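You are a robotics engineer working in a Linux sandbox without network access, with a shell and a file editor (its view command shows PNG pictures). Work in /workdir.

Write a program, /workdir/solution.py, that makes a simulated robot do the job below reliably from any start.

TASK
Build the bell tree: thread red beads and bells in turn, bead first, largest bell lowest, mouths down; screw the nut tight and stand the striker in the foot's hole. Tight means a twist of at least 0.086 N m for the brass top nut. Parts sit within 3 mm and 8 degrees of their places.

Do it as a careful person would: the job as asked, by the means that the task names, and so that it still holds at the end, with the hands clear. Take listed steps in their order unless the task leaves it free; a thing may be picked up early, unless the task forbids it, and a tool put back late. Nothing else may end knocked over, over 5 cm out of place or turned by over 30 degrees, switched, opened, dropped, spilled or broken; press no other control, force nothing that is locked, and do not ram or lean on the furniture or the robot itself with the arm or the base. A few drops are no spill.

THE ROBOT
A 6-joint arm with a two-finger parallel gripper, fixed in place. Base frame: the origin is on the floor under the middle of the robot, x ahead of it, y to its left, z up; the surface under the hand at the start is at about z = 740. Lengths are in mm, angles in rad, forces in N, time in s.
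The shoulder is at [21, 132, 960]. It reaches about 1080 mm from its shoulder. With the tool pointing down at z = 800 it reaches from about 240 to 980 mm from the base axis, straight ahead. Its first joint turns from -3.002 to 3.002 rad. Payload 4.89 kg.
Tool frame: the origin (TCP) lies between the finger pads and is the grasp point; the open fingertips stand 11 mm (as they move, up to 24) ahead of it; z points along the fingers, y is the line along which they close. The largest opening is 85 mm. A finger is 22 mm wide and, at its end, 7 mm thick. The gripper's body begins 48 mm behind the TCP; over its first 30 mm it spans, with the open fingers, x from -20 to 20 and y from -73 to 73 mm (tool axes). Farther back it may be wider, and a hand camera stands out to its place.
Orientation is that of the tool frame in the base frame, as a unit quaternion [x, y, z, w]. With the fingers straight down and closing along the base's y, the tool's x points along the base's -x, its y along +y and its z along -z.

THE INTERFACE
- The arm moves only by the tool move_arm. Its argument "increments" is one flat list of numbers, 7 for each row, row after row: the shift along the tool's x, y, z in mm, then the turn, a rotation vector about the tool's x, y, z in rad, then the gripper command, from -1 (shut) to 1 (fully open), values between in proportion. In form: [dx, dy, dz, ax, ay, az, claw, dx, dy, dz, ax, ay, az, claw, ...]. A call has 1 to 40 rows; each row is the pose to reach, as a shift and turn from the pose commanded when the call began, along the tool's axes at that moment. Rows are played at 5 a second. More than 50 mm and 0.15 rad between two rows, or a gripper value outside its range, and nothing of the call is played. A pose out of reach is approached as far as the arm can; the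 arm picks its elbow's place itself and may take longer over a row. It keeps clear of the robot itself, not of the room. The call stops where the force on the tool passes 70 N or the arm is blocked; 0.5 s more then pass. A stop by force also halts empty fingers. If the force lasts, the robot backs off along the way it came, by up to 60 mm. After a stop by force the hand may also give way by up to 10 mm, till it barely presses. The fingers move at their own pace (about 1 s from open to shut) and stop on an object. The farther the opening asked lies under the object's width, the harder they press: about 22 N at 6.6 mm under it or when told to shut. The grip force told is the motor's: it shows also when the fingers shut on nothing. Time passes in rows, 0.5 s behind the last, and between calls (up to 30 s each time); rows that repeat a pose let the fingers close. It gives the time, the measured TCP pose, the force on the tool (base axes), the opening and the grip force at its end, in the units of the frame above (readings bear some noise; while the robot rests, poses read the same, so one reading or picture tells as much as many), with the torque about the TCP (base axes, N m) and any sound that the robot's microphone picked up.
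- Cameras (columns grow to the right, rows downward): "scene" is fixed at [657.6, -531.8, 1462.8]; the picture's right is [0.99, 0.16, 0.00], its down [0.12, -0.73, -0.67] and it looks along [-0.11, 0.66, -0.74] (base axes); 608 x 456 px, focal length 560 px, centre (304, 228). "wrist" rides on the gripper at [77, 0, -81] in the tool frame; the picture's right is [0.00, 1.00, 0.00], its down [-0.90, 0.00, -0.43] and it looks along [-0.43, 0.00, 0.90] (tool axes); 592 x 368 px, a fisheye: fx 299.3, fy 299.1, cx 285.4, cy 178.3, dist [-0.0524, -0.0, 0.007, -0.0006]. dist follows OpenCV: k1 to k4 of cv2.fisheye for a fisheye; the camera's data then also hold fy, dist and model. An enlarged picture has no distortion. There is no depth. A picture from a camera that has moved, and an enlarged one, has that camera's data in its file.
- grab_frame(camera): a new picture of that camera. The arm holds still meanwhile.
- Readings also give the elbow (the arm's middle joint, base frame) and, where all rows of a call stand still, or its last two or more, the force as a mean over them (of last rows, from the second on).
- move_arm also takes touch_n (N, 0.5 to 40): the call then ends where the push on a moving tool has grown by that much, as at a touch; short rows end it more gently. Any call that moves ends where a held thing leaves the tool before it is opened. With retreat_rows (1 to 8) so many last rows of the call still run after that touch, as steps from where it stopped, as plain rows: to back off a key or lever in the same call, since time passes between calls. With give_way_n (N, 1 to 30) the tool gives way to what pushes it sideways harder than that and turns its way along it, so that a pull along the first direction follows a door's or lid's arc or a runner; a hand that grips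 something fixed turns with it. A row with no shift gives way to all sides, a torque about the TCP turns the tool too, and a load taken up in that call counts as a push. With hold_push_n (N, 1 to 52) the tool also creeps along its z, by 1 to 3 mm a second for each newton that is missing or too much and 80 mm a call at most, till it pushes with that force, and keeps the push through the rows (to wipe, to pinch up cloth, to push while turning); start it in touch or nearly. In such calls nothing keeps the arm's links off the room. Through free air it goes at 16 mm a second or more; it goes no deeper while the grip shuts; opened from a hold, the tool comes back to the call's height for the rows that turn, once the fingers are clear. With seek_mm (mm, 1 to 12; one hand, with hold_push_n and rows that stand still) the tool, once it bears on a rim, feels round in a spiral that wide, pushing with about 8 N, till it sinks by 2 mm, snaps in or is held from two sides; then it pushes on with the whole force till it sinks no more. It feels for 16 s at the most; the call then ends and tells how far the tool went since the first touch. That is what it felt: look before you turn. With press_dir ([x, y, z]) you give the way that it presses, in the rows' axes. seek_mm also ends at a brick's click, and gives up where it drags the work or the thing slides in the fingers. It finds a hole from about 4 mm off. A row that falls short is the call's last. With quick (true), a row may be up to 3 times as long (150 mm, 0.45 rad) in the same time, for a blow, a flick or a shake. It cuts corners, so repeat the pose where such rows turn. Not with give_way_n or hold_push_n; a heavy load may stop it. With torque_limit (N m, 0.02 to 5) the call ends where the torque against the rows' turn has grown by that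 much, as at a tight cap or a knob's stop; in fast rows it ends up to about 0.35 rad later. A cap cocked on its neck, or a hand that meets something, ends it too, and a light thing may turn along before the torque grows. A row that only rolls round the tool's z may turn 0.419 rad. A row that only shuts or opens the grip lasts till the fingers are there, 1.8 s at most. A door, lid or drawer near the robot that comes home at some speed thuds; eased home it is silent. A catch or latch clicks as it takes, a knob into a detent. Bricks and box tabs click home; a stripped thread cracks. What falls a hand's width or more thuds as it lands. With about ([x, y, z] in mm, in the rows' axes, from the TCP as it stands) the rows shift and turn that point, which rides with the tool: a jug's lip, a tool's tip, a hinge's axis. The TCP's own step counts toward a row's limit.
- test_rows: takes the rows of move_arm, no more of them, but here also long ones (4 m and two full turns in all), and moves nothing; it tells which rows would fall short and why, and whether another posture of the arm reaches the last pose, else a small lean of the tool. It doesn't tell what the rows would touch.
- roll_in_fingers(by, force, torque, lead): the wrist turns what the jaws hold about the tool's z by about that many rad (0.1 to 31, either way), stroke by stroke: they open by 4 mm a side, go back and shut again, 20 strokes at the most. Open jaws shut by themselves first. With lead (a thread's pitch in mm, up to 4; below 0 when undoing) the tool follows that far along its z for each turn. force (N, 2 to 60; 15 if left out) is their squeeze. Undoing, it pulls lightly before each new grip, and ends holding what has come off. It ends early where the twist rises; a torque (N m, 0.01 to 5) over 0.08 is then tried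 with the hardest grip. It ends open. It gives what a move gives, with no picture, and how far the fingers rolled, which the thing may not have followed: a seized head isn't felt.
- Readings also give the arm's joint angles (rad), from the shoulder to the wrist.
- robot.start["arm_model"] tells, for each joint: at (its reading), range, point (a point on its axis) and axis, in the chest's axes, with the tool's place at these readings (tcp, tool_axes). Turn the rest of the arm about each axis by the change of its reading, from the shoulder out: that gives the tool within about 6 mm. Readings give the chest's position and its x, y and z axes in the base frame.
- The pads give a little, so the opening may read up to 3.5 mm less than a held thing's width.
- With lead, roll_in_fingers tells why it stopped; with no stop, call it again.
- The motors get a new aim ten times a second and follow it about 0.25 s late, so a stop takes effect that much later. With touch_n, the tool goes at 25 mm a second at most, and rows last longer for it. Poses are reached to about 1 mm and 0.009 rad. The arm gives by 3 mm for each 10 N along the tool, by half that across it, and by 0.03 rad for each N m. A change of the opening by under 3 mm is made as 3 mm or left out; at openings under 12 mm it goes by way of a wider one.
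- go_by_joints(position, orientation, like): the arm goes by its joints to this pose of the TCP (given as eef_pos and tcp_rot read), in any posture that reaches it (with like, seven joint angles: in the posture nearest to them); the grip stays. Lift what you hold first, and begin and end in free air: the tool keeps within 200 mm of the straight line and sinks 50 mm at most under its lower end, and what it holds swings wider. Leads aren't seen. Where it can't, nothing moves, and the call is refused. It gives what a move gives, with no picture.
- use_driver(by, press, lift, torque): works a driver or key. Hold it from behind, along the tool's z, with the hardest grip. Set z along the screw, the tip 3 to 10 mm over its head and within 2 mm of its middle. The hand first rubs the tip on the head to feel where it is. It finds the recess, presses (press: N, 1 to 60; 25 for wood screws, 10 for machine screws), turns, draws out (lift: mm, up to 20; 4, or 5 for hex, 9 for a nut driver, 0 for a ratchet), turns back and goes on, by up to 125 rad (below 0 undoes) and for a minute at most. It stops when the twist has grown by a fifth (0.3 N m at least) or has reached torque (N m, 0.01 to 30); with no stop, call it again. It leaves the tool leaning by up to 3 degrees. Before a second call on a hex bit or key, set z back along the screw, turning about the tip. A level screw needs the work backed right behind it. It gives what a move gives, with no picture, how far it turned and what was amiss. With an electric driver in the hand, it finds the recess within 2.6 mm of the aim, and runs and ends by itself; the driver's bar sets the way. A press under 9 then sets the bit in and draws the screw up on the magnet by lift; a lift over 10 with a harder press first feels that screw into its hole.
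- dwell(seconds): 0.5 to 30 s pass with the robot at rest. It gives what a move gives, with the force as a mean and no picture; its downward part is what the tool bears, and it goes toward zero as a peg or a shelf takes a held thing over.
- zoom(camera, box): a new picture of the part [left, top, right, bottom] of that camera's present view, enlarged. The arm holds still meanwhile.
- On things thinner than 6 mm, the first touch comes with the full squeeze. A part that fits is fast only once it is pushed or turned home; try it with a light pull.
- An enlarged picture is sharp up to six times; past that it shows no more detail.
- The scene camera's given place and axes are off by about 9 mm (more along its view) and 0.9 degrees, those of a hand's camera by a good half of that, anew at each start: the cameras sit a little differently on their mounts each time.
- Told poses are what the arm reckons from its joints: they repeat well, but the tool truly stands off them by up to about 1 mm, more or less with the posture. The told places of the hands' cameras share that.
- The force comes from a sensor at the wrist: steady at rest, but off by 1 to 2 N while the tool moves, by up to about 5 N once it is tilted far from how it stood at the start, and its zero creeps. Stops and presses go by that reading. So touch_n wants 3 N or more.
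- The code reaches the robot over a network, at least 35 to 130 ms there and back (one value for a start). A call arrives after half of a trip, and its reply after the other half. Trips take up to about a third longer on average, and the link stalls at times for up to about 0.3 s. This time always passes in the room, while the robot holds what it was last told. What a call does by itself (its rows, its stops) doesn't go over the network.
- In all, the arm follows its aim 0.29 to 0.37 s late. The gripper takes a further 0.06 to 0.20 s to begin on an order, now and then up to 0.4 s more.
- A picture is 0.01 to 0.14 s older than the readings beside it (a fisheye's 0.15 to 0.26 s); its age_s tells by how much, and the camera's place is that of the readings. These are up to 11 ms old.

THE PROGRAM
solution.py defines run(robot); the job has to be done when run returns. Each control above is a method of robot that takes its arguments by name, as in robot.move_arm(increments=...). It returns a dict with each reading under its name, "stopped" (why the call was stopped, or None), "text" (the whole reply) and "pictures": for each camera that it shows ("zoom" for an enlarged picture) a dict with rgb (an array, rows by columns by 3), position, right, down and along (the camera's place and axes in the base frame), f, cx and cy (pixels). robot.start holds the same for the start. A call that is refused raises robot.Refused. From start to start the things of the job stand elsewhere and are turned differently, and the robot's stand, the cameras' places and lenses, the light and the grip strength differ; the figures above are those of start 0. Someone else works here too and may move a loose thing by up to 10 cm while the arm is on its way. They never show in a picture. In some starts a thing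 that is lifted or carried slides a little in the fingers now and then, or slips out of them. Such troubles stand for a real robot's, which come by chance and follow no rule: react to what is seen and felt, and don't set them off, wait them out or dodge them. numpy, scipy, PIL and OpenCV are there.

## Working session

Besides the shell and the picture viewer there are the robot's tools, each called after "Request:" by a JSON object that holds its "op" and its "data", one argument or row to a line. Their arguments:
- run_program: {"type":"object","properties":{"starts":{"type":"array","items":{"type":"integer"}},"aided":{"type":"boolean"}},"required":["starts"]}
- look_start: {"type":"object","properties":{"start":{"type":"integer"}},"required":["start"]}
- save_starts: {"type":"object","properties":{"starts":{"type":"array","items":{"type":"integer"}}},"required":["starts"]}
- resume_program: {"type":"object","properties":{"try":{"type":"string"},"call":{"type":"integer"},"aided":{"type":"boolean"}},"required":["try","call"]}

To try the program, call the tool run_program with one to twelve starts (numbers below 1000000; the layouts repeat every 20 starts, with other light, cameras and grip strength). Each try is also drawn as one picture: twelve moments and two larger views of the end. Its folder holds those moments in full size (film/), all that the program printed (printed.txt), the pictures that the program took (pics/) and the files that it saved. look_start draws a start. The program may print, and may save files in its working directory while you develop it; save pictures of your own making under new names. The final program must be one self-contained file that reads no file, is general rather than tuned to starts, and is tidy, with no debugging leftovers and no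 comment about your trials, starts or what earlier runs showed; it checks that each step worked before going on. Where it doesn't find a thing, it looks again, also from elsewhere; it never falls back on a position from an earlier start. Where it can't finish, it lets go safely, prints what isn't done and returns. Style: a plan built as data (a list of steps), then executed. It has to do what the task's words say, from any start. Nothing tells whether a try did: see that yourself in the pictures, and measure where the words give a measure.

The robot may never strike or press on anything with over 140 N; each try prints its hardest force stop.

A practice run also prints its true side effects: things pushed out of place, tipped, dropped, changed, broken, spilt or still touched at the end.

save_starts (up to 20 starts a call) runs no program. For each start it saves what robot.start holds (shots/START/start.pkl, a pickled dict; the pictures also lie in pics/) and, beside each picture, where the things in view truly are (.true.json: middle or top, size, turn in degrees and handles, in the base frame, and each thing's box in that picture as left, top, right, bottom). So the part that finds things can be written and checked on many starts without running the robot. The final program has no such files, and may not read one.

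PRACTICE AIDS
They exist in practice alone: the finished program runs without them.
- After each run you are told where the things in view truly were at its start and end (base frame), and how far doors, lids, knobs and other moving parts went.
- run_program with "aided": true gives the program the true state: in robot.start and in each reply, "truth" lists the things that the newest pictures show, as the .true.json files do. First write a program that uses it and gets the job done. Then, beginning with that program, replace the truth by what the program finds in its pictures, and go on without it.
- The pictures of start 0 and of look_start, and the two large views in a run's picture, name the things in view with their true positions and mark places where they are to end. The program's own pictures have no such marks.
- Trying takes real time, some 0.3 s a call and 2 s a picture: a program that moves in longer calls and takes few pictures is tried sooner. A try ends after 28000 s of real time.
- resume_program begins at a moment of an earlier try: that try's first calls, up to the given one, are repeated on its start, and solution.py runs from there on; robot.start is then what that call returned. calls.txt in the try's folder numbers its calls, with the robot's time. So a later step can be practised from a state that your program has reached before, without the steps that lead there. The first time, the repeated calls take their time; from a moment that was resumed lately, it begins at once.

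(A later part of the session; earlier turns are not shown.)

```bash
cd /workdir && cat src/c_arm.py
```

```text
# ---------------------------------------------------------------- the arm

FULL_OPENING = 85.0
PALM = 48.0        # from the TCP back to the gripper's body
FINGER_WIDTH = 22.0
WRIST_LINKS = (242.0, 100.0, 127.0)  # from the TCP back to the forearm's end
WRIST_OFFSET = 134.0  # the wrist passes this far to the left of the first joint's axis
WRIST_RADIUS = 65.0
ARM_LINK = 408.0      # about the length of the upper arm, and of the forearm
ARM_REACH = (180.0, 790.0)  # from the shoulder to the forearm's end
BASE_BERTH = 250.0    # the TCP keeps this far from the first joint's axis
LEANS = np.linspace(-1.3, 0.9, 23)  # beyond these, the wrist or the camera comes down on the table


class Trouble(Exception):
    """A step didn't work."""


def attitude(yaw, lean=0.0):
    """The tool's axes, fingers down, facing along yaw with the camera behind; lean tips the wrist backward."""
    return (Rotation.from_euler("z", yaw) * Rotation.from_quat([0, 1, 0, 0]) * Rotation.from_euler("y", -lean)).as_matrix()


def upright_lean(axis):
    """The lean at which an axis, given in tool coordinates, points straight up."""
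    return float(np.arctan2(-axis[0], -axis[2]))


def is_askew(axis):
    """Whether an axis, given in tool coordinates, is one that no lean brings upright."""
    return abs(axis[1]) > 0.25


def finger_reach(width):
    """How far the fingertips stand ahead of the TCP; they swing on 57 mm links."""
    return 11 + 57 * (np.sqrt(1 - (width / 114 - 0.108) ** 2) - 0.771)


def hand_spheres(opening):
    """Spheres (x, y, z, radius) in tool coordinates that enclose the fingers, the gripper and the camera."""
    half = opening / 2
    finger = [(-6, half + 4, finger_reach(opening) - 5, 6), (6, half + 4, finger_reach(opening) - 5, 6),
              (0, half + 12, -15, 15), (0, 50, -55, 22)]
    body = [(0, 0, -90, 42), (0, 0, -125, 42), (0, 0, -160, 43), (0, 0, -190, 45), (75, 0, -95, 22)]
    return np.array([(x, side * y, z, radius) for x, y, z, radius in finger for side in (1, -1)] + body)


class Arm:
    """Moves the tool in base coordinates, and takes pictures with the hand camera."""

    def __init__(self, robot):
        self.robot, self.reading = robot, robot.start
        self.shoulder = np.add(robot.start["chest position"], robot.start["arm_model"]["point"][0])
        self.opening = min(self.width, FULL_OPENING)
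        self.held = None  # the part in the fingers, in tool coordinates
        self.settled = True
        self.adopt_measured()
        picture = robot.start["pictures"]["wrist"]
        self.lens = dict(picture, position=self.axes.T @ (picture["position"] - self.position),
                         **{key: self.axes.T @ picture[key] for key in ("right", "down", "along")})
        self.gains = white_balance(picture["rgb"])
        self.mount_error = np.zeros(6)

    @property
    def position(self):
        return np.array(self.reading["eef_pos"], float)

    @property
    def axes(self):
        return Rotation.from_quat(self.reading["tcp_rot"]).as_matrix()

    @property
    def width(self):
        return self.reading["width"]

    @property
    def gripping(self):
        return self.width > 8 and self.reading["finger_force"] > 5

    @property
    def held_lean(self):
        return upright_lean(self.held.axis)

    def to_tool(self, part):
        return Part(part.kind, (part.base - self.position) @ self.axes, part.axis @ self.axes)

    def from_tool(self, part):
        return Part(part.kind, self.position + self.axes @ part.base, self.axes @ part.axis)

    def wrist_joints(self, position, axes):
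        """Where the wrist's three joints are at a pose of the tool."""
        last = position - WRIST_LINKS[0] * axes[:, 2]
        left = heading(bearing(last - self.shoulder) + np.arccos(WRIST_OFFSET / max(gap(last, self.shoulder), WRIST_OFFSET)))
        middle = last - WRIST_LINKS[1] * unit(np.cross(axes[:, 2], left))
        return np.array([last, middle, middle - WRIST_LINKS[2] * left])

    def spheres(self, position, axes, opening):
        """The centres and radii of spheres that enclose the hand, the wrist and the forearm at a pose."""
        hand, wrist = hand_spheres(opening), self.wrist_joints(position, axes)
        half = (wrist[2] - self.shoulder) / 2
        rise = np.sqrt(max(ARM_LINK ** 2 - half @ half, 0))
        elbow = self.shoulder + half + rise * unit(np.cross(half, np.cross(UP, half)))
        centres = np.vstack([position + hand[:, :3] @ axes.T, wrist[:2], np.linspace(wrist[2], elbow, 6)])
        return centres, np.r_[hand[:, 3], [WRIST_RADIUS] * 8]

    def strain(self, position, axes):
        """About how many mm a pose lies outside those that the arm takes with ease."""
        _, middle, end = self.wrist_joints(position, axes)
        stretch = np.linalg.norm(end - self.shoulder)
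        sideways = axes[:, 2] @ unit(middle - end)  # far to the right the hand meets the forearm; far to the left the wrist locks
        return max(abs(stretch - np.clip(stretch, *ARM_REACH)), BASE_BERTH - gap(position, self.shoulder),
                   WRIST_LINKS[0] * max(-0.66 - sideways, sideways - 0.9))

    def within_reach(self, position):
        """The nearest place at the same height that the upright hand reaches."""
        height = position[2] + WRIST_LINKS[0] - self.shoulder[2]
        farthest = np.hypot(np.sqrt(ARM_REACH[1] ** 2 - height ** 2) + WRIST_LINKS[1], WRIST_OFFSET)
        radius = np.clip(gap(position, self.shoulder), BASE_BERTH, farthest)
        return level(self.shoulder + radius * heading(bearing(position - self.shoulder)), position[2])

    def adopt_measured(self):
        """Take the measured pose as the commanded one."""
        self.goal = self.aim = self.position
        self.aim_axes = self.axes
        joints = self.reading["joint angles"]
        yaw = np.arctan2(-self.axes[0, 1], self.axes[1, 1])
        self.yaw = yaw + 2 * np.pi * np.round((joints[0] - joints[-1] - yaw) / (2 * np.pi))
        self.lean = np.arctan2(self.axes[:, 2] @ heading(yaw), -self.axes[2, 2])

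    def move(self, position=None, yaw=None, lean=None, opening=None, step=40.0, pause=0, **options):
        """Go straight to a pose in rows of at most step mm. Returns why the move was stopped, or None."""
        goal = self.goal if position is None else np.asarray(position, float)
        yaw, lean = self.yaw if yaw is None else yaw, self.lean if lean is None else lean
        self.opening = self.opening if opening is None else float(np.clip(opening, 0, FULL_OPENING))
        count = int(max(1, np.ceil(np.linalg.norm(goal - self.aim) / step),
                        np.ceil(np.hypot(yaw - self.yaw, lean - self.lean) / 0.12)))
        shares = [*np.arange(1, count + 1) / count, *[1.0] * pause]
        start = np.array([*self.aim, self.yaw, self.lean])
        poses = [start + share * (np.array([*goal, yaw, lean]) - start) for share in shares]
        stopped = None
        while poses and not stopped:
            stopped, poses = self.play(poses[:40], options), poses[40:]
            self.check_hold()
        return stopped

    def check_hold(self):
        if self.held and not self.gripping:
            DBG('grip doubtful', self.width, self.reading["finger_force"])
            self.settle()
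            if not self.gripping:
                raise Trouble(f"the {self.held.kind.name} slipped out of the fingers")

    def play(self, poses, options):
        """One call's rows; keeps track of the commanded pose, from which the next rows count."""
        rows = []
        for pose in poses:
            turn = Rotation.from_matrix(self.aim_axes.T @ attitude(*pose[3:])).as_rotvec()
            rows += [*(self.aim_axes.T @ (pose[:3] - self.aim)), *turn, 2 * self.opening / FULL_OPENING - 1]
        self.reading = self.robot.move_arm(increments=[float(x) for x in rows], **options)
        self.settled = False
        stopped, start, end = self.reading["stopped"], self.aim, poses[-1][:3]
        if stopped and "row's line" in stopped and np.linalg.norm(end - start) > 1:
            along = unit(end - start)
            self.goal = self.aim = start + along * ((self.position - start) @ along)
        elif stopped or "hold_push_n" in options:
            self.adopt_measured()
        else:
            self.goal = self.aim = end
            self.yaw, self.lean = poses[-1][3:]
            self.aim_axes = attitude(self.yaw, self.lean)
            if not options and np.linalg.norm(end - start) > 10:
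                # In free air, what is left of the error is made up for in the next moves.
                error = self.position - end
                self.aim = end + error * (0.3 if np.linalg.norm(error) < 1.5 else 0.8)
                twist = Rotation.from_matrix(self.axes @ self.aim_axes.T).as_rotvec()
                self.aim_axes = Rotation.from_rotvec(0.3 * twist).as_matrix() @ self.aim_axes
        return stopped

    def go(self, position=None, **how):
        """A move through free air."""
        stopped = self.move(position, **how)
        if stopped:
            raise Trouble(f"a move was {stopped}")
        if np.linalg.norm(self.position - self.goal) > 8:
            self.adopt_measured()
            raise Trouble("a pose was out of reach")

    def lower(self, z, step, force):
        """Go straight down to z, or until the tool touches. Returns whether it touched."""
        return bool(self.move(level(self.goal, z), step=step, touch_n=force))

    def grip(self, opening):
        self.move(opening=opening, pause=2)

    def release(self):
        self.held = None
        self.grip(self.width + 16)

    def roll(self, by, **options):
        """Turn a nut in the fingers. Returns why the turning was stopped, or None."""
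        self.reading = self.robot.roll_in_fingers(by=by, lead=float(np.sign(by)) * THREAD_PITCH, **options)
        self.opening, self.settled = self.width, False
        self.adopt_measured()
        return self.reading["stopped"]

    def settle(self):
        if not self.settled:
            self.reading, self.settled = self.robot.dwell(seconds=0.5), True

    def look(self, points):
        """An enlarged picture of the hand camera that takes in these points."""
        self.settle()
        lens = View(self.lens, mount_error=self.mount_error)
        pixels = lens.pixel((np.asarray(points) - self.position) @ self.axes)
        side = float(np.clip(np.ptp(pixels, axis=0).max() + 8, 70, lens.size.min()))
        corner = np.clip((pixels.min(0) + pixels.max(0) - side) / 2, 0, lens.size - side)
        box = [int(v) for v in (*corner, *(corner + side))]
        return View(self.robot.zoom(camera="wrist", box=box)["pictures"]["zoom"], self.gains, self.mount_error)
```

```bash
cd /workdir && cat src/d_job.py
```

```text
# ---------------------------------------------------------------- the job

STATION = 30.0      # this far beyond the rod, the camera sees both the stand and a held part
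INSPECTION = -60.0  # from here it sees the stack aslant
TRAVEL_LEAN = 0.36  # the most that the hand leans on its way
AMPLE_ROOM = 6.0    # between the hand and other things
SUPPORTS = (BOARD_HEIGHT, 0.0, FOOT_HEIGHT)  # what a part may rest on, as heights over the table


def working_leans(kind):
    """The least, the best and the greatest lean of the tool at which a part is put in its place."""
    if kind is STRIKER:
        return 0.25, 0.3, 1.1  # the lean keeps the gripper clear of the tree
    return (-0.04, 0.0, 0.04) if kind is NUT else (-0.35, 0.0, 0.35)


def grasp_place(part, yaw, lean):
    """Where the TCP goes so that the fingertips just clear the part's lower end and what it rests on."""
    axes = attitude(yaw, lean)
    slant = abs(upright_lean(part.axis @ axes))
    if part.kind is STRIKER:
        tips = part.base + 86 * part.axis + 8 * axes[:, 2]
    elif is_askew(part.axis @ axes):
        tips = part.middle + 8 * axes[:, 2]
    elif slant < 1.3:
        tips = part.base + (2.2 + FINGER_WIDTH / 2 * np.sin(slant)) * part.axis
    else:  # upside down, a part is taken across its rim
        tips = part.base + 8 * axes[:, 2]
    tips[2] = max(tips[2], part.bottom + 2.2 + FINGER_WIDTH / 2 * abs(np.sin(lean)))
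    return tips - finger_reach(part.kind.grip_width) * axes[:, 2]


def awkwardness(part):
    """How far a pose is from one in which a part is best let go: upright, or flat for the striker."""
    tilt = np.arccos(np.clip(part.axis[2], -1, 1))
    if part.kind is STRIKER:
        return abs(tilt - np.pi / 2)
    if part.kind in BELLS and tilt > 1.1:  # too steep to tip upright: better on its crown than rolling on its rim
        return 1.1 + (np.pi - tilt) / 3
    return tilt


class Job:
    def __init__(self, robot):
        self.robot, self.arm = robot, Arm(robot)
        self.foot = None     # where the rod stands on the foot
        self.table_z = TABLE_Z
        self.facing = 0.0    # the direction from the robot to the stand
        self.marks = None    # the foot's speckles, and where the rod stood among them
        self.parts = []      # the loose parts as last seen
        self.stack = []      # what is on the rod, from the bottom up
        self.taken = None    # the part that was taken last, as it lay
        self.origin = None   # the pose at which it was taken
        self.grasps = []     # every part that has been reached for, with the hand's yaw
        self.vacant = []     # level spots from which bells have been taken
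        self.hole = None     # from the rod to the striker's hole
        self.attempt = 0     # how often the present step has been tried before
        self.nut_rise = np.inf  # how far over its seat the nut was last seen
        self.nut_tight = False

    # -- getting about

    @property
    def tip(self):
        return self.foot + ROD_LENGTH * UP

    @property
    def clear_z(self):
        """The height at which the hand, and what it holds, pass over the rod."""
        hang = np.linalg.norm(self.arm.held.base) if self.arm.held else 0
        return self.table_z + FOOT_HEIGHT + ROD_LENGTH + 21 + max(hang, 27)

    @property
    def lean_z(self):
        """The height at which the hand may swing into and out of a strong lean."""
        return self.table_z + FOOT_HEIGHT + ROD_LENGTH + 10

    def travel(self, goal, yaw=None, lean=0.0, opening=None):
        """Go up, across and down to a pose: over the loose parts, and over the rod where the way leads past it."""
        arm, high = self.arm, self.clear_z
        if abs(arm.lean) > TRAVEL_LEAN:
            arm.go(level(arm.goal, max(arm.goal[2], self.lean_z)))
            arm.go(arm.within_reach(arm.goal), lean=0.0)
        if abs(lean) > TRAVEL_LEAN:
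            above = level(goal, max(goal[2], self.lean_z))
            self.travel(arm.within_reach(above), yaw, opening=opening)
            arm.go(above, lean=lean)
            if arm.move(goal, step=5, touch_n=10):
                raise Trouble("the hand met something")
            return
        start, end = (level(point, max(point[2], high - 108)) for point in (arm.goal, goal))
        near = [point for point in np.linspace(start, end, 41)
                if point[2] < high - 1 and (self.foot is None or gap(point, self.foot) < 135)]
        way = [start, end]
        if near:
            way[1:1] = [level(point, high) for point, stop in ((near[0], start), (near[-1], end)) if stop[2] < high - 1]
        while len(way) > 2 and gap(way[1], start) < 1:
            way.pop(0)
        if way[0][2] > arm.goal[2] + 1:
            arm.go(way[0])
        for point in way[1:]:
            arm.go(point, yaw=self.facing if yaw is None else yaw, lean=lean, opening=opening)
        if goal[2] < end[2] - 0.5:
            arm.go(goal)

    def best_pose(self, options, opening, part):
        """Of (merit, position, yaw, lean, ...), the best that is in reach and clear of all but this part; without its merit."""
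        others = [other for other in self.parts + self.stack if gap(other.middle, part.middle) > 12]
        columns = np.array([(*other.middle[:2], other.surface()[:, 2].max(), other.kind.radius) for other in others]
                           + [(*self.foot, FOOT_RADIUS), (*self.tip, ROD_RADIUS)])

        def room(position, yaw, lean):
            axes = attitude(yaw, lean)
            centres, radii = self.arm.spheres(position, axes, opening)
            apart = centres[:, None] - columns[:, :3]
            beside = np.hypot(apart[..., 0], apart[..., 1]) - columns[:, 3]
            distances = np.hypot(np.maximum(beside, 0), np.maximum(apart[..., 2], 0)).min(1) - radii
            over_boards = (centres[:, 2] - radii)[radii > 20] - self.table_z - BOARD_HEIGHT
            strain = max(self.arm.strain(position + height * UP, axes) for height in (0, self.lean_z - position[2]))
            return min(*distances, *over_boards, AMPLE_ROOM) - 2 * strain

        best, top = None, -np.inf
        for merit, *pose in sorted(options, key=lambda option: -option[0]):
            if merit + AMPLE_ROOM <= top:
                break
            space = room(*pose[:3])
            score = merit + min(space, 5 * space)
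            if space > -7 and score > top:
                best, top = pose, score
        DBG('  pose', best and (best[1] - self.facing, best[2], room(*best[:3]), top))
        if best is None:
            raise Trouble(f"there is no room for the hand at the {part.kind.name}")
        return best

    def yaws(self, preferred):
        """Yaws that the wrist can take, each with its merit."""
        return [(yaw, np.cos(yaw - preferred)) for yaw in self.facing + np.linspace(-2.1, 2.1, 43)]

    def scene(self):
        picture = self.robot.grab_frame(camera="scene")["pictures"]["scene"]
        return View(picture, white_balance(picture["rgb"]))

    # -- the stand

    def find_stand(self):
        arm, z = self.arm, self.table_z + FOOT_HEIGHT
        self.foot = None
        hint = find_rod(self.scene(), z, [0, 0], 980)
        spots = [] if hint is None else [hint]
        spots += [radius * heading(a) for a in (0, 0.45, -0.45, 0.9, -0.9, 1.35, -1.35) for radius in (550, 780)]
        for spot in spots:
            self.facing = bearing(spot)
            self.travel(arm.within_reach(level(spot - 30 * heading(self.facing), self.clear_z + 60)), opening=FULL_OPENING)
            self.foot = find_rod(arm.look(circle(level(spot, z), 200)), z, spot, 220)
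            if self.foot is not None:
                self.facing = bearing(self.foot)
                return
        raise Trouble("the stand isn't seen")

    def look_at_stand(self, reach=FOOT_RADIUS + 4):
        return self.arm.look([*circle(self.foot, reach), *circle(self.tip, 15)])

    def measure_stand(self):
        """Find the stand, and use it to calibrate the hand camera."""
        self.find_stand()
        arm, ahead, left = self.arm, heading(self.facing), heading(self.facing + np.pi / 2)
        poses = [(0, 0, 50, 0), (0, 0, 50, 1.6), (0, 0, 50, 0.8), (0, 0, 50, -0.8), (0, 0, 50, -1.6),
                 (20, 0, 120, 0), (-30, 50, 50, 0), (-30, -50, 50, 0), (-85, 0, -50, 0)]
        pictures = []
        for forward, sideways, height, turn in poses:
            self.travel(arm.within_reach(self.tip + forward * ahead + sideways * left + height * UP), self.facing + turn)
            pictures.append(self.look_at_stand().picture)
        result = calibrate(pictures, arm.gains, self.foot)
        if result is None or result[2] > 0.7:
            raise Trouble("the pictures of the stand disagree")
        arm.mount_error, self.foot[2] = result[:2]
        self.sight_rod()
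        # One finger's end touches the rod's tip: that ties the camera's heights to the fingertips.
        arm.go(self.tip + 3.5 * left + (finger_reach(0) + 22) * UP, opening=0, pause=4)
        if not arm.lower(self.tip[2] + finger_reach(0) - 20, step=1.0, force=3.0):
            raise Trouble("the rod's tip wasn't felt")
        rise = arm.position[2] - finger_reach(0) - self.tip[2]
        arm.mount_error = arm.mount_error + np.r_[View(pictures[0]).axes.T @ (rise * UP), 0, 0, 0]
        self.foot[2] += rise
        self.table_z = self.foot[2] - FOOT_HEIGHT
        self.sight_rod()
        DBG('calib', arm.mount_error.round(4).tolist(), result[2], 'rise', rise, 'foot', self.foot)

    def sight_rod(self):
        """Measure the rod's tip, and note the foot's speckles, by which the stand is followed from now on."""
        self.travel(level(self.foot, self.clear_z), opening=60)
        view = self.look_at_stand()
        foot = find_rod(view, self.foot[2], self.foot, 40)
        outline = None if foot is None else end_outline(view, "brass", foot + ROD_LENGTH * UP, UP)
        tip = outline and fit(Part(ROD_TIP, foot + ROD_LENGTH * UP), [outline], LEVEL)
        if not tip or tip.misfit > 0.4:
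            raise Trouble("the rod's tip isn't seen")
        DBG('tip', tip.base, tip.misfit)
        self.foot = level(tip.base, self.foot[2])
        self.marks = speckles(view, self.foot, FOOT_RADIUS - 5), self.foot

    def track_stand(self, reach=FOOT_RADIUS - 5):
        """Measure the stand's place anew. Returns the picture and how far the stand has moved, inf if it isn't seen."""
        view = self.look_at_stand(reach + 9)
        match = match_speckles(self.marks[0], speckles(view, self.foot, reach))
        if match is None:
            DBG('stand not matched')
            return view, np.inf
        motion = cv2.estimateAffinePartial2D(match[0][:, :2].copy(), match[1][:, :2].copy())[0]
        shift = level(motion @ [*self.marks[1][:2], 1] - self.foot[:2], 0)
        DBG('track', shift, len(match[0]))
        self.foot = self.foot + shift
        for part in self.stack:
            part.base = part.base + shift
        return view, np.linalg.norm(shift)

    def face_stand(self, forward, lean=0.0, opening=None):
        """Go to a place over the stand, and follow the stand if it has been moved. Returns the picture from there."""
        detours = [(60, 0), (160, 0), (-40, 0), (60, 120), (60, -120), (60, 0)]
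        for _ in range(4):
            self.travel(level(self.foot + forward * heading(self.facing), self.clear_z), lean=lean, opening=opening)
            view, shift = self.track_stand()
            if shift < 3:
                return view
            while shift == np.inf and detours:
                ahead, left = detours.pop(0)
                spot = self.foot + ahead * heading(self.facing) + left * heading(self.facing + np.pi / 2)
                self.travel(self.arm.within_reach(level(spot, self.clear_z + 50)))
                shift = self.track_stand(200)[1]
        raise Trouble("the stand isn't seen at rest")

    # -- loose parts

    def note(self, part):
        self.forget(part)
        self.parts.append(part)

    def forget(self, part):
        self.parts = [other for other in self.parts if gap(other.middle, part.middle) > 15]

    def recognise(self, view):
        """The loose parts in a picture: lying as noted before, or else taken to stand upright on a board or the foot."""
        board_z, parts = self.table_z + BOARD_HEIGHT, []
        tree = np.linspace(self.foot, self.seat(BEAD).base, 30)
        for colour in COLOURS:
            for outline in outlines(view, colour, view.scale(view.point(view.size / 2, board_z))):
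                if np.linalg.norm(view.pixel(tree) - outline.middle, axis=1).min() < 22 * view.scale(self.foot):
                    continue
                on_foot = gap(view.point(outline.middle, self.foot[2] + 10), self.foot) < FOOT_RADIUS
                z, kinds = (self.foot[2], [*KINDS, HOLE_RING]) if on_foot else (board_z, KINDS)
                guesses = [standing(kind, view.point(outline.middle, z + (kind.height - kind.sunk) / 2), z)
                           for kind in kinds if kind.colour == colour]
                guess = min(guesses, key=lambda guess: np.abs(outline.errors(guess)).mean())
                noted = [part for part in self.parts if part.kind.colour == colour and gap(part.middle, guess.middle) < 25]
                part = min((fit(part, [outline], LEVEL) for part in [guess, *noted]), key=lambda part: part.misfit)
                if part.misfit < 0.3 * part.kind.height:
                    parts.append(part if part.misfit < 2 else Part(guess.kind, guess.base, UP, part.seen, part.misfit))
        return parts

    def take_in(self, spot, reach):
        """Look at what lies within reach of a spot, and note it."""
        spot = level(spot, self.table_z + BOARD_HEIGHT)
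        view = self.arm.look([*circle(spot, reach + 25), *circle(spot + 60 * UP, 25)])
        seen = [part for part in self.recognise(view) if gap(part.middle, spot) < reach]
        self.parts = [part for part in self.parts if gap(part.middle, spot) >= reach]
        for part in seen:
            self.note(part)
        DBG('survey', spot, [(p.kind.name, p.base.round().tolist(), round(p.misfit, 2)) for p in seen])
        return seen

    def survey(self, spot):
        self.travel(self.arm.within_reach(level(spot, self.clear_z + 40)), opening=FULL_OPENING)
        self.take_in(spot, 135)

    def hints(self, view, colour, reach):
        """Spots within reach of the stand where a picture shows a colour, the richest first."""
        _, _, stats, middles = cv2.connectedComponentsWithStats(view.mask(colour))
        places = view.point(middles, self.table_z + BOARD_HEIGHT + 10)
        hints = [place for place, area in zip(places, stats[:, cv2.CC_STAT_AREA])
                 if 90 < gap(place, self.foot) < reach and 60 < area / view.scale(place) ** 2 < 4000]
        while hints:
            group = max(([b for b in hints if gap(a, b) < 115] for a in hints), key=len)
            yield (np.min(group, 0) + np.max(group, 0)) / 2
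            hints = [hint for hint in hints if not any(hint is member for member in group)]
< truncated lines 287-413 >
...ful and gap(doubtful[0].base, self.foot) < FOOT_RADIUS):
                approached.append(likely[0].middle)
                found = self.approach(likely[0], kind, tolerance(likely[0]))
                if found:
                    return found
            elif doubtful:
                examined.append(doubtful[0].middle)
                self.examine(doubtful[0], kind)
            elif (spot := next(spots, None)) is None:
                break
            elif gap(spot, self.arm.within_reach(spot)) < 100 and all(gap(spot, other) > 60 for other in surveyed):
                surveyed.append(spot)
                self.survey(spot)
        raise Trouble(f"no {kind.name} is found")

    # -- handling

    def grasp(self, part):
        """Take the part that the fingers are over."""
        arm, kind = self.arm, part.kind
        place = grasp_place(part, arm.yaw, arm.lean)
        self.grasps.append((part, arm.yaw))
        if arm.move(place, step=5, touch_n=5) and arm.position[2] > place[2] + 4:
            raise Trouble("the fingers met something")
        opening = arm.opening
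        arm.grip(0)
        DBG('  width', arm.width)
        held = arm.to_tool(part)
        if not arm.gripping or not (is_askew(held.axis) or abs(arm.width - kind.grip_width) < 2.6):
            arm.grip(opening)
            raise Trouble(f"the fingers didn't close on the {kind.name}")
        axis = held.axis if is_askew(held.axis) else unit(held.axis * [1, 0, 1])
        arm.held = Part(kind, held.middle * [1, 0, 1] - axis * kind.height / 2, axis)
        self.taken, self.origin = part, (place, arm.yaw, arm.lean)
        if kind in BELLS and not part.tumbled and gap(part.base, self.foot) > 125:
            self.vacant.append(part.base)
        arm.go(arm.goal + 20 * UP, step=10)

    def set_down(self):
        """Set the held part down on a vacant spot, or where it lay, so that it is easier to take again."""
        arm, kind = self.arm, self.taken.kind
        self.forget(self.taken)
        spots = [spot for spot in self.vacant
                 if all(gap(spot, part.middle) > part.kind.radius + kind.radius + 20 for part in self.parts)]
        spots = spots or [level(self.taken.middle, self.taken.bottom)]
        options = []
        for (yaw, merit), lean in product(self.yaws(arm.yaw), [np.clip(arm.held_lean, LEANS[0], LEANS[-1]), *LEANS[::2]]):
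            hanging = Part(kind, attitude(yaw, lean) @ arm.held.base, attitude(yaw, lean) @ arm.held.axis)
            rightward = hanging.axis @ heading(self.facing - 1.4)  # a lying part is best reached when it points this way
            merit += 3 * rightward - 12 * awkwardness(hanging) - 2 * abs(lean)
            options += [(merit, spot - level(hanging.middle, hanging.bottom), yaw, lean, spot) for spot in spots]
        place, yaw, lean, spot = self.best_pose(options, arm.width + 16, self.taken)
        DBG('set down', place, spot, lean)
        self.travel(place + 35 * UP, yaw, lean)
        arm.lower(place[2] - 8, step=2.5, force=4)
        arm.release()
        self.note(standing(kind, spot, spot[2]))

    def pick(self, kind):
        """Take a part so that it can be put in its place."""
        least, _, greatest = working_leans(kind)
        for _ in range(5):
            self.grasp(self.locate(kind))
            if least < self.arm.held_lean < greatest and not is_askew(self.arm.held.axis):
                return
            DBG('setting upright', self.arm.held_lean, self.arm.held.axis)
            self.set_down()
        raise Trouble(f"the {kind.name} doesn't stay upright")

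    def fit_held(self):
        """The held part as a new picture shows it, or None."""
        arm = self.arm
        guess = arm.from_tool(arm.held)
        if guess.kind is STRIKER:
            outline = end_outline(arm.look(circle(guess.base, 25)), "wood", guess.base, -guess.axis)
            end = outline and fit(Part(STRIKER_TIP, guess.base, -guess.axis), [outline], LEVEL)
            return end and Part(STRIKER, end.base, misfit=end.misfit)
        outline = held_outline(arm.look(guess.surface(12)), guess)
        part = outline and fit(guess, [outline])
        DBG('  held', arm.held.base, 'free', part and (arm.to_tool(part).base, part.misfit), 'flat', outline and arm.to_tool(fit(guess, [outline], LEVEL)).base)
        if part and abs(part.base[2] - guess.base[2]) < 1 + 18 / guess.kind.radius:  # no more than one picture can tell
            return fit(guess, [outline], LEVEL)
        return part

    def see_held(self):
        """Measure where the part sits in the fingers, as it may have slid; if need be, against another background."""
        arm = self.arm
        for shift in (0, 20, 20):
            if shift:
                arm.go(arm.goal + shift * heading(arm.yaw))
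            part = self.fit_held()
            DBG('  held', part and (arm.to_tool(part).base, part.misfit))
            if part and part.misfit < 1.1:
                arm.held = arm.to_tool(part)
                return
        raise Trouble(f"the {arm.held.kind.name} isn't seen upright in the fingers")

    def held_offset(self):
        """From the TCP to the held part's lower end."""
        return attitude(self.arm.yaw, self.arm.lean) @ self.arm.held.base

    def depth_in(self, mouth):
        """How far the held part's lower end is below a point."""
        return mouth[2] - self.arm.position[2] - self.held_offset()[2]

    def feed(self, mouth, least, most, step=2.5, force=7):
        """Lower the held part onto the rod or into a hole, by least to most mm; feel round where it bears too early."""
        for attempt in range(3):
            if attempt == 2:
                self.arm.move(pause=2, hold_push_n=5, seek_mm=4, press_dir=(-UP @ self.arm.aim_axes).tolist())
            self.arm.lower(mouth[2] - self.held_offset()[2] - most, step, force)
            DBG('  ok fed' if self.depth_in(mouth) >= least else '  TOUCH at', self.depth_in(mouth))
            if self.depth_in(mouth) >= least:
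                return
        raise Trouble(f"the {self.arm.held.kind.name} doesn't go into its place")

    def recover(self, on_the_spot):
        """After a trouble: put back what is still held, or set it down on the spot; open the fingers and rise."""
        arm, held = self.arm, self.arm.held
        arm.held = None
        arm.settle()
        arm.adopt_measured()
        if held and arm.gripping:
            arm.held = held
            place, yaw, lean = self.origin
            if not on_the_spot:
                self.travel(place + 30 * UP, yaw, lean)
            arm.lower(self.table_z, step=3.0, force=5)
            self.note(arm.from_tool(held) if on_the_spot else self.taken)
        lost = held and not arm.held
        if held or arm.reading["finger_force"] > 5:
            arm.release()
        arm.go(level(arm.goal, max(arm.goal[2], self.clear_z - 108)))
        if lost:
            self.survey(arm.goal)

    # -- the steps

    def seat(self, kind):
        """Where the next part comes to rest on the rod."""
        pairs = len(self.stack) // 2
        return Part(kind, self.foot + (pairs * STACK_PITCH + (STACK_PITCH - kind.height if kind in BELLS else 0)) * UP)

    def bring_to_rod(self):
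        lean = self.arm.held_lean
        self.face_stand(STATION + 60 * max(-lean, 0), lean=lean)
        self.see_held()
        self.arm.go(self.tip - self.held_offset() + 6 * UP, step=15)

    def thread(self, kind):
        """Carry a part down the rod as far as the gripper's body allows, and let it slide on."""
        arm = self.arm
        self.pick(kind)
        self.bring_to_rod()
        depth = min(PALM - 4 - self.held_offset()[2], self.tip[2] - self.seat(kind).base[2] - 2)
        self.feed(self.tip, depth - 4, depth)
        if self.track_stand()[1] > 4:
            raise Trouble("the stand was moved")
        arm.release()

    def height_error(self, part):
        """How far above this place the top of the stack is seen to sit; inf if no such part is seen there."""
        offset = part.base - self.foot
        view = self.face_stand(INSPECTION, opening=FULL_OPENING)
        part = Part(part.kind, self.foot + offset)
        outline = top_outline(view, part)
        seen = outline and fit(part, [outline], UP)
        DBG('  ok seated' if seen and abs(seen.base[2] - part.base[2]) < 3.5 else 'seated?', part.kind.name, seen and (seen.base[2] - part.base[2], seen.misfit))
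        return seen.base[2] - part.base[2] if seen and seen.misfit < 1.5 else np.inf

    def is_threaded(self, kind):
        if abs(self.height_error(self.seat(kind))) > 7:
            return False
        self.stack.append(self.seat(kind))
        self.forget(self.taken)
        return True

    def reach_round_nut(self, rise):
        """Bring the open fingers round the nut on the rod."""
        place = self.tip + (rise - THREAD_LENGTH + 1 + finger_reach(NUT.grip_width)) * UP
        self.arm.move(place, lean=0, step=3, touch_n=5)

    def screw_nut(self):
        arm = self.arm
        if -3 < self.nut_rise < THREAD_LENGTH + 2:
            # The nut is on the rod but not home: a turn back lets it find the thread anew.
            self.face_stand(0, opening=NUT.grip_width + 12)
            self.reach_round_nut(self.nut_rise)
            arm.roll(-6.3, force=40)
            if arm.gripping:
                arm.lower(arm.goal[2] - 2 * THREAD_LENGTH, step=1.0, force=4)
        else:
            self.pick(NUT)
            self.bring_to_rod()
            self.feed(self.tip, 2.2, THREAD_LENGTH - 2, step=1.0, force=4)
            arm.held = None
        stops = 0
        for by in (6.3, 31, 31, 31, 31, 31, 31):
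            stopped = arm.roll(1.5 if stops else by, force=15, torque=NUT_TORQUE)
            DBG('  roll', arm.position[2] - self.tip[2], arm.reading['text'].split('\n')[-3:])
            stops = stops + 1 if stopped and "twist" in stopped else 0
            if stops == 2:
                break
            if not stopped:
                self.reach_round_nut(0)
        self.nut_tight = stops == 2

    def is_nut_tight(self):
        """Whether the nut is down on its seat, and has withstood the torque twice running."""
        seat = Part(NUT, self.tip - THREAD_LENGTH * UP)
        self.nut_rise = self.height_error(seat)
        if abs(self.nut_rise) > 2.5 or not self.nut_tight:
            return False
        self.stack.append(seat)
        self.forget(self.taken)
        return True

    def find_hole(self, view):
        for outline in outlines(view, "brass", view.scale(self.foot)):
            ring = fit(Part(HOLE_RING, view.point(outline.middle, self.foot[2])), [outline], LEVEL)
            if ring.misfit < 1 and abs(gap(ring.base, self.foot) - HOLE_OFFSET) < 3:
                DBG('hole', ring.base, ring.misfit, gap(ring.base, self.foot))
                return ring.base
        return None

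    def stand_striker(self):
        arm = self.arm
        for forward in (STATION, 110, INSPECTION):
            hole = self.find_hole(self.face_stand(forward, opening=FULL_OPENING))
            if hole is not None:
                break
        else:
            raise Trouble("the foot's hole isn't seen")
        self.hole = hole - self.foot
        self.pick(STRIKER)
        lean = arm.held_lean
        seated = Part(STRIKER, hole - HOLE_DEPTH * UP)
        options = [(merit, seated.base - attitude(yaw, lean) @ arm.held.base, yaw, lean)
                   for yaw, merit in self.yaws(bearing(-self.hole))]
        place, yaw, lean = self.best_pose(options, STRIKER.grip_width + 18, seated)
        beside = place + 80 * unit(self.hole) + (HOLE_DEPTH + 30) * UP
        self.travel(beside, yaw, lean)
        for attempt in range(3):
            self.see_held()
            if lean < 0.5 and self.track_stand()[1] > 3:  # at a greater lean, the foot is seen too flat to be measured
                raise Trouble("the stand was moved")
            hole = self.foot + self.hole
            arm.go(hole - self.held_offset() + 20 * UP)
            if not arm.lower(hole[2] - self.held_offset()[2] - 6, step=2.5, force=5) or self.depth_in(hole) > 1 or attempt == 2:
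                break
            # It bears on the foot, which shows how far it has slid in the fingers.
            DBG('striker bears', self.depth_in(hole))
            arm.held = arm.to_tool(Part(STRIKER, level(arm.from_tool(arm.held).base, hole[2])))
            arm.go(level(arm.goal, beside[2]))
            arm.go(beside)
        self.feed(hole, HOLE_DEPTH - 4, HOLE_DEPTH + 12, step=2.0, force=6)
        arm.release()
        arm.go(arm.goal - 50 * arm.axes[:, 2], step=15)

    def is_striker_standing(self):
        if self.hole is None:
            return False
        self.face_stand(INSPECTION, opening=FULL_OPENING)
        head = Part(STRIKER_HEAD, self.foot + self.hole + (STRIKER.height - HOLE_DEPTH) * UP)
        outline = top_outline(self.arm.look(head.surface(20)), head)
        seen = outline and fit(head, [outline], LEVEL)
        DBG('striker', seen and (seen.base - head.base, seen.misfit))
        return bool(seen) and gap(seen.base, head.base) < 8


@dataclass
class Step:
    name: str
    action: object
    check: object = None


def make_plan(job):
    plan = [Step("find and measure the stand", job.measure_stand)]
    for kind in [kind for bell in BELLS for kind in (BEAD, bell)]:
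        plan.append(Step(f"thread the {kind.name}", partial(job.thread, kind), partial(job.is_threaded, kind)))
    plan.append(Step("screw the nut tight", job.screw_nut, job.is_nut_tight))
    plan.append(Step("stand the striker in the foot's hole", job.stand_striker, job.is_striker_standing))
    return plan


def carry_out(job, step, attempts=8):
    """Do a step until its check passes. Returns whether it did."""
    for attempt in range(attempts):
        job.attempt = attempt
        try:
            if attempt and step.check and step.check():
                return True
            step.action()
            if step.check is None or step.check():
                return True
            DBG('CHECK FAILED')
        except (Trouble, job.robot.Refused) as trouble:
            if 'slipped' not in str(trouble):  # DBG(
                print(f"While trying to {step.name}: {trouble}.")  # DEDENT
            DBG('TROUBLE', trouble)
            job.robot.grab_frame(camera="scene"); job.robot.grab_frame(camera="wrist")  # DBG(
            for on_the_spot in (False, False, True):
                with suppress(Trouble, job.robot.Refused):
                    job.recover(on_the_spot)
                    break
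    return False


def run(robot):
    job = Job(robot)
    plan = make_plan(job)
    for index, step in enumerate(plan):
        DBG('=====', step.name)
        if not carry_out(job, step):
            print("Not done: " + "; ".join(rest.name for rest in plan[index:]) + ".")
            return
    print("The bell tree is built.")
```

```bash
cd /workdir && sed -n 280,420p src/d_job.py; cat src/y_slip.py src/z_dev.py; cat an3.py
```

```text
        places = view.point(middles, self.table_z + BOARD_HEIGHT + 10)
        hints = [place for place, area in zip(places, stats[:, cv2.CC_STAT_AREA])
                 if 90 < gap(place, self.foot) < reach and 60 < area / view.scale(place) ** 2 < 4000]
        while hints:
            group = max(([b for b in hints if gap(a, b) < 115] for a in hints), key=len)
            yield (np.min(group, 0) + np.max(group, 0)) / 2
            hints = [hint for hint in hints if not any(hint is member for member in group)]

    def search_spots(self, colour):
        """Where to look for a part: by the scene camera's hints, all round the stand, then by hints from high above."""
        yield from self.hints(self.scene(), colour, 450)
        yield from circle(self.foot, 150, 6)
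        for spot in circle(level(self.foot, self.table_z), 330, 6):
            self.travel(self.arm.within_reach(spot + 480 * UP - 120 * heading(self.facing)), opening=FULL_OPENING)
            yield from self.hints(self.arm.look(circle(spot, 400)), colour, 750)

    def examine(self, rough, kind):
        """Look at a doubtful part from four sides; if it is of this kind, note how it lies."""
        arm, middle, seen = self.arm, level(rough.middle, self.table_z + BOARD_HEIGHT + 5), []
        for forward, sideways in ((50, 0), (0, 130), (-70, 0), (0, -130)):
            spot = middle + forward * heading(self.facing) + sideways * heading(self.facing + np.pi / 2)
            self.travel(arm.within_reach(level(spot, self.clear_z)), opening=FULL_OPENING)
            view = arm.look(circle(middle, kind.radius + kind.height))
            found = [(gap(view.point(outline.middle, middle[2]), middle), outline)
                     for outline in outlines(view, kind.colour, view.scale(middle))]
            seen += [outline for off, outline in sorted(found, key=lambda pair: pair[0])[:1] if off < 30]
        part = fit_any_pose(kind, middle, seen) if len(seen) >= 3 else None
        DBG('examined', kind.name, len(seen), part and (part.middle, part.axis, part.bottom, part.misfit))
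        if part is None or part.misfit > 1.5 * kind.tolerance:
            return
        part = part.reversed if kind is BEAD and part.axis[2] < 0 else part
        part = Part(kind, part.base, part.axis) if part.tumbled else Part(kind, part.middle - kind.height / 2 * UP)
        sag = min((self.table_z + height - part.bottom for height in SUPPORTS), key=abs)
        part.base[2] += sag if abs(sag) < 4 else 0
        self.forget(rough)
        self.note(part)

    def square_grasps(self, part):
        """Grasps across the part's axis; those from which it needs least turning have most merit."""
        least, best, greatest = working_leans(part.kind)
        yaws = self.yaws(self.facing)
        if part.tumbled and part.axis[2] > -0.98:
            centre = bearing(part.middle) - 0.25  # the middle of the last joint's range
            turns = (bearing(part.axis) - centre + np.array([0, np.pi])) % (2 * np.pi) - np.pi
            yaws = [(centre + turn, 0) for turn in turns if abs(turn) < 2.8]
        for (yaw, merit), lean in product(yaws, LEANS):
            needed = upright_lean(part.axis @ attitude(yaw, lean))
            beyond = 3 * abs(needed - np.clip(needed, LEANS[0], LEANS[-1])) + abs(lean - np.clip(lean, -0.9, 0.6))
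            yield merit + 15 * (least < needed < greatest) - 8 * abs(needed - best) - 10 * beyond, yaw, lean, part

    def askew_grasps(self, part):
        """Grasps that only serve to fetch a tumbled part out of a tight spot; they keep a little to one side of it."""
        for (yaw, merit), lean, shift in product(self.yaws(self.facing), LEANS[7::3], (-4, 4)):
            endwise = abs(part.axis @ attitude(yaw)[:, 1])
            yield merit + 10 * endwise - 8 * abs(lean) - 90, yaw, lean, replace(part, base=part.base + shift * heading(yaw))

    def choose_grasp(self, part, opening):
        """The best grasp that hasn't been tried on this part yet: position, yaw, lean, and the part as it is aimed at."""
        grasps = [*self.square_grasps(part)]
        if part.tumbled and part.kind is not STRIKER:
            grasps += self.askew_grasps(part)
        if part.tumbled and part.kind is BEAD:  # its ends are alike
            grasps += self.square_grasps(part.reversed)
        options = []
        for merit, yaw, lean, aim in grasps:
            repeats = sum(other.kind is aim.kind and gap(other.middle, aim.middle) < 5 and abs(np.sin(yaw - tried)) < 0.5
                          for other, tried in self.grasps)
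            options.append((merit - 100 * repeats, grasp_place(aim, yaw, lean), yaw, lean, aim))
        return self.best_pose(options, opening, part)

    def approach(self, part, kind, tolerance):
        """Come down on a noted part, looking at it on the way. Returns it if it is of this kind and rests there."""
        arm, seen = self.arm, []
        opening = kind.grip_width + (20 if self.attempt < 2 else 12)
        if part.tumbled:  # it has just been examined, and from low down it would run together with its neighbours
            place, yaw, lean, part = self.choose_grasp(part, opening)
            self.travel(place + 50 * UP, yaw, lean, opening)
            return part
        for height in (115, 50, 24):
            if len(seen) < 2:
                _, yaw, lean, _ = self.choose_grasp(part, opening)
            place = grasp_place(part, yaw, lean) + height * UP
            if seen and np.allclose((yaw, lean), (arm.yaw, arm.lean), atol=0.25):
                arm.go(place, yaw=yaw, lean=lean, opening=opening)
            else:
                self.travel(place, yaw, lean, opening + 6)
            if seen:
                view = arm.look(part.surface(14))
                found = [outline for outline in outlines(view, kind.colour, view.scale(part.middle))
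                         if np.abs(outline.errors(part)).mean() < (4 if len(seen) == 1 else 1.5)]
            else:
                found = [other.seen[0] for other in self.take_in(part.middle, 80)
                         if other.kind.colour == kind.colour and gap(other.middle, part.middle) < 15]
            if not found:
                DBG('not there', kind.name, height)
                self.survey(part.middle)
                return None
            seen.append(found[0])
            part = self.identify(part, seen)
            self.note(part)
            DBG('  look', part.kind.name, part.base, part.misfit)
            if len(seen) > 1 and (part.kind is not kind or part.misfit > tolerance):
                DBG('not it', part.kind.name, part.base, part.misfit)
                return None
        return part

    def identify(self, rough, seen):
        """The part that fits these outlines best; in two of them it may prove another size, or stand higher or lower."""
        if rough.kind is STRIKER or len(seen) == 1:
            return fit(rough, seen[-2:], LEVEL)
        heights = SUPPORTS if gap(rough.base, self.foot) < FOOT_RADIUS else SUPPORTS[:2]
        fits = [fit(standing(kind, rough.base, self.table_z + height), seen, LEVEL)
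                for kind in KINDS if kind.colour == rough.kind.colour for height in heights]
        return min(fits, key=lambda part: part.misfit)

    def locate(self, kind):
        """Find a part of this kind and end with the open fingers just over it."""
        spots, surveyed, approached, examined = self.search_spots(kind.colour), [], [], []

        def visits(places, part):
            return sum(gap(part.middle, place) < 15 for place in places)

        def tolerance(part):
            if visits(examined, part):
                return 2 * kind.tolerance
            return 0 if part.tumbled or self.attempt >= 3 else kind.tolerance

        while len(approached) < 12:
            alike = [part for part in self.parts if part.kind.colour == kind.colour and abs(part.kind.radius - kind.radius) < 9]
            alike.sort(key=lambda part: (part.kind is not kind, gap(part.base, self.foot)))
            likely = [part for part in alike if part.kind is kind and part.misfit < tolerance(part) and visits(approached, part) < 3]
            doubtful = [part for part in alike if part.misfit >= tolerance(part) and not visits(examined, part)]
            # A bead that has fallen on the foot goes first, before the tree grows over it.
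            if likely and not (kind is BEAD and doubtful and gap(doubtful[0].base, self.foot) < FOOT_RADIUS):
                approached.append(likely[0].middle)
                found = self.approach(likely[0], kind, tolerance(likely[0]))
                if found:
                    return found
            elif doubtful:
                examined.append(doubtful[0].middle)
                self.examine(doubtful[0], kind)


# ---- development: let go of parts at random moments of the carry
class _Slipper:
    def __init__(s, robot):
        s._r = robot; s.rows_left = None; s.start = robot.start; s.Refused = robot.Refused
    def __getattr__(s, name):
        return getattr(s._r, name)
    def move_arm(s, increments, **kw):
        if s.rows_left is not None and kw: s.rows_left = None
        if s.rows_left is not None:
            n = len(increments) // 7
            if s.rows_left < n:
                increments = list(increments)
                for i in range(s.rows_left, n): increments[7 * i + 6] = s.claw
                if n < 38: increments += increments[-7:] * 2
                s.rows_left = None; DBG('INJECT', s.what)
            else: s.rows_left -= n
        return s._r.move_arm(increments=increments, **kw)
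_pick = Job.pick
def _pick2(self, kind):
    _pick(self, kind)
    p = 0.2 if kind is BEAD else 0.55
    if self.attempt == 0 and self.rng.random() < p:
        self.robot.rows_left = int(self.rng.integers(0, 9)); self.robot.what = kind.name
        self.robot.claw = 2 * (self.arm.width + 12) / 85 - 1
Job.pick = _pick2
def run(robot):
    job = Job(_Slipper(robot)); job.rng = np.random.default_rng(int(robot.start['pictures']['scene']['rgb'].sum()))
    for step in make_plan(job):
        DBG('=====', step.name)
        if not carry_out(job, step, 6):
            print('FAILED', step.name); DBG('FAILED'); return
    print('built')


# ---- development wrapper (not part of the final program)
import pickle as _pickle
np.set_printoptions(precision=2, suppress=True, linewidth=250)
_log = open('dbg.txt', 'w')
_calls = []
def DBG(*a):
    print(*[round(float(x), 2) if isinstance(x, (float, np.floating)) else x for x in a], file=_log, flush=True)
class _Spy:
    def __init__(s, robot):
        s._r = robot; s.start = robot.start; s.Refused = robot.Refused; s.n = 0; s.last = robot.start; s.known = []
        _calls.append(('start', {}, s._slim(robot.start)))
    def _slim(s, r):
        r = dict(r)
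        r['pictures'] = {k: dict(p, rgb=cv2.imencode('.jpg', p['rgb'][..., ::-1], [cv2.IMWRITE_JPEG_QUALITY, 97, cv2.IMWRITE_JPEG_SAMPLING_FACTOR, cv2.IMWRITE_JPEG_SAMPLING_FACTOR_444])[1]) for k, p in r.get('pictures', {}).items()}
        return r
    def __getattr__(s, name):
        def call(**kw):
            r = getattr(s._r, name)(**kw); s.n += 1
            _calls.append((name, kw, s._slim(r)))
            if 'eef_pos' in r:
                extra = [x for x in r['text'].split('\n') if x.startswith(('heard', 'stopped', 'the tool went', 'fingers rolled', 'strokes'))]
                DBG(f'      #{s.n}', name[:5], r['t'], r['eef_pos'], 'F', r['contact_force'], 'Mz', r['moment'][2], 'w', r['width'], r['finger_force'], {k: v for k, v in kw.items() if k != 'increments'} or '', '!!' if extra else '', *extra)
            else:
                DBG(f'      #{s.n}', name)
            if 'eef_pos' in r: s.last = r
            for t in r.get('truth', []):
                c = np.array(t['centre']); pos = np.array(s.last['eef_pos']); ax = Rotation.from_quat(s.last['tcp_rot']).as_matrix()
                if s.last['finger_force'] > 10 and s.last['width'] > 5 and np.linalg.norm(c - pos) < (70 if 'striker' in t['name'] else 32) and 'stand' not in t['name'] and 'board' not in t['name']:
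                    DBG('    TRUE held', t['name'], (c - pos) @ ax + [0, 0, 48 if 'striker' in t['name'] else 9 if 'nut' in t['name'] else 10], 'tilt', t['tilt'])
                elif not any(n == t['name'] and np.linalg.norm(c - p) < 2.5 for n, p in s.known):
                    if any(n == t['name'] for n, p in s.known) and s.n > 30: DBG('    TRUE new', t['name'], c, 'tilt', t['tilt'])
                    s.known.append((t['name'], c))
            return r
        return call
_run = run
def run(robot):
    try:
        _run(_Spy(robot))
    finally:
        _pickle.dump(_calls, open('calls.pkl', 'wb'))
import sys,re
# one line per staged release: where it landed, how it went on
for run in sys.argv[1:]:
    L=open(f'runs/{run}/dbg.txt').read().split('\n'); last='0'; cur=None; out=[]
    for l in L:
        m=re.match(r'\s+#(\d+)',l)
        if m: last=m.group(1)
        if l.startswith('====='): cur=None
        if l.startswith('INJECT') or (l.startswith('TROUBLE') and cur is None and 'slipped' in l):
            cur=[last,l[:24].replace('TROUBLE the','NAT').replace('INJECT ','')]; out.append(cur); seen=0
        elif cur is not None:
            if l.startswith('    TRUE new'):
                v=[round(float(x)) for x in re.search(r'\[(.*)\]',l).group(1).split()]
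                s=f"{v}t{l.split()[-1]}".replace(' ','')
                if v[2]<800 and seen<3: cur.append(s); seen+=1
            elif l.startswith('setting'): cur.append('setup'); seen=0
            elif l.startswith('TROUBLE') and 'slipped' not in l: cur.append('!'+l[8:30])
            elif l.startswith(('FAILED','CHECK')): cur.append(l[:12])
    print('##',run)
    for c in out: print('  ',' '.join(c))
```

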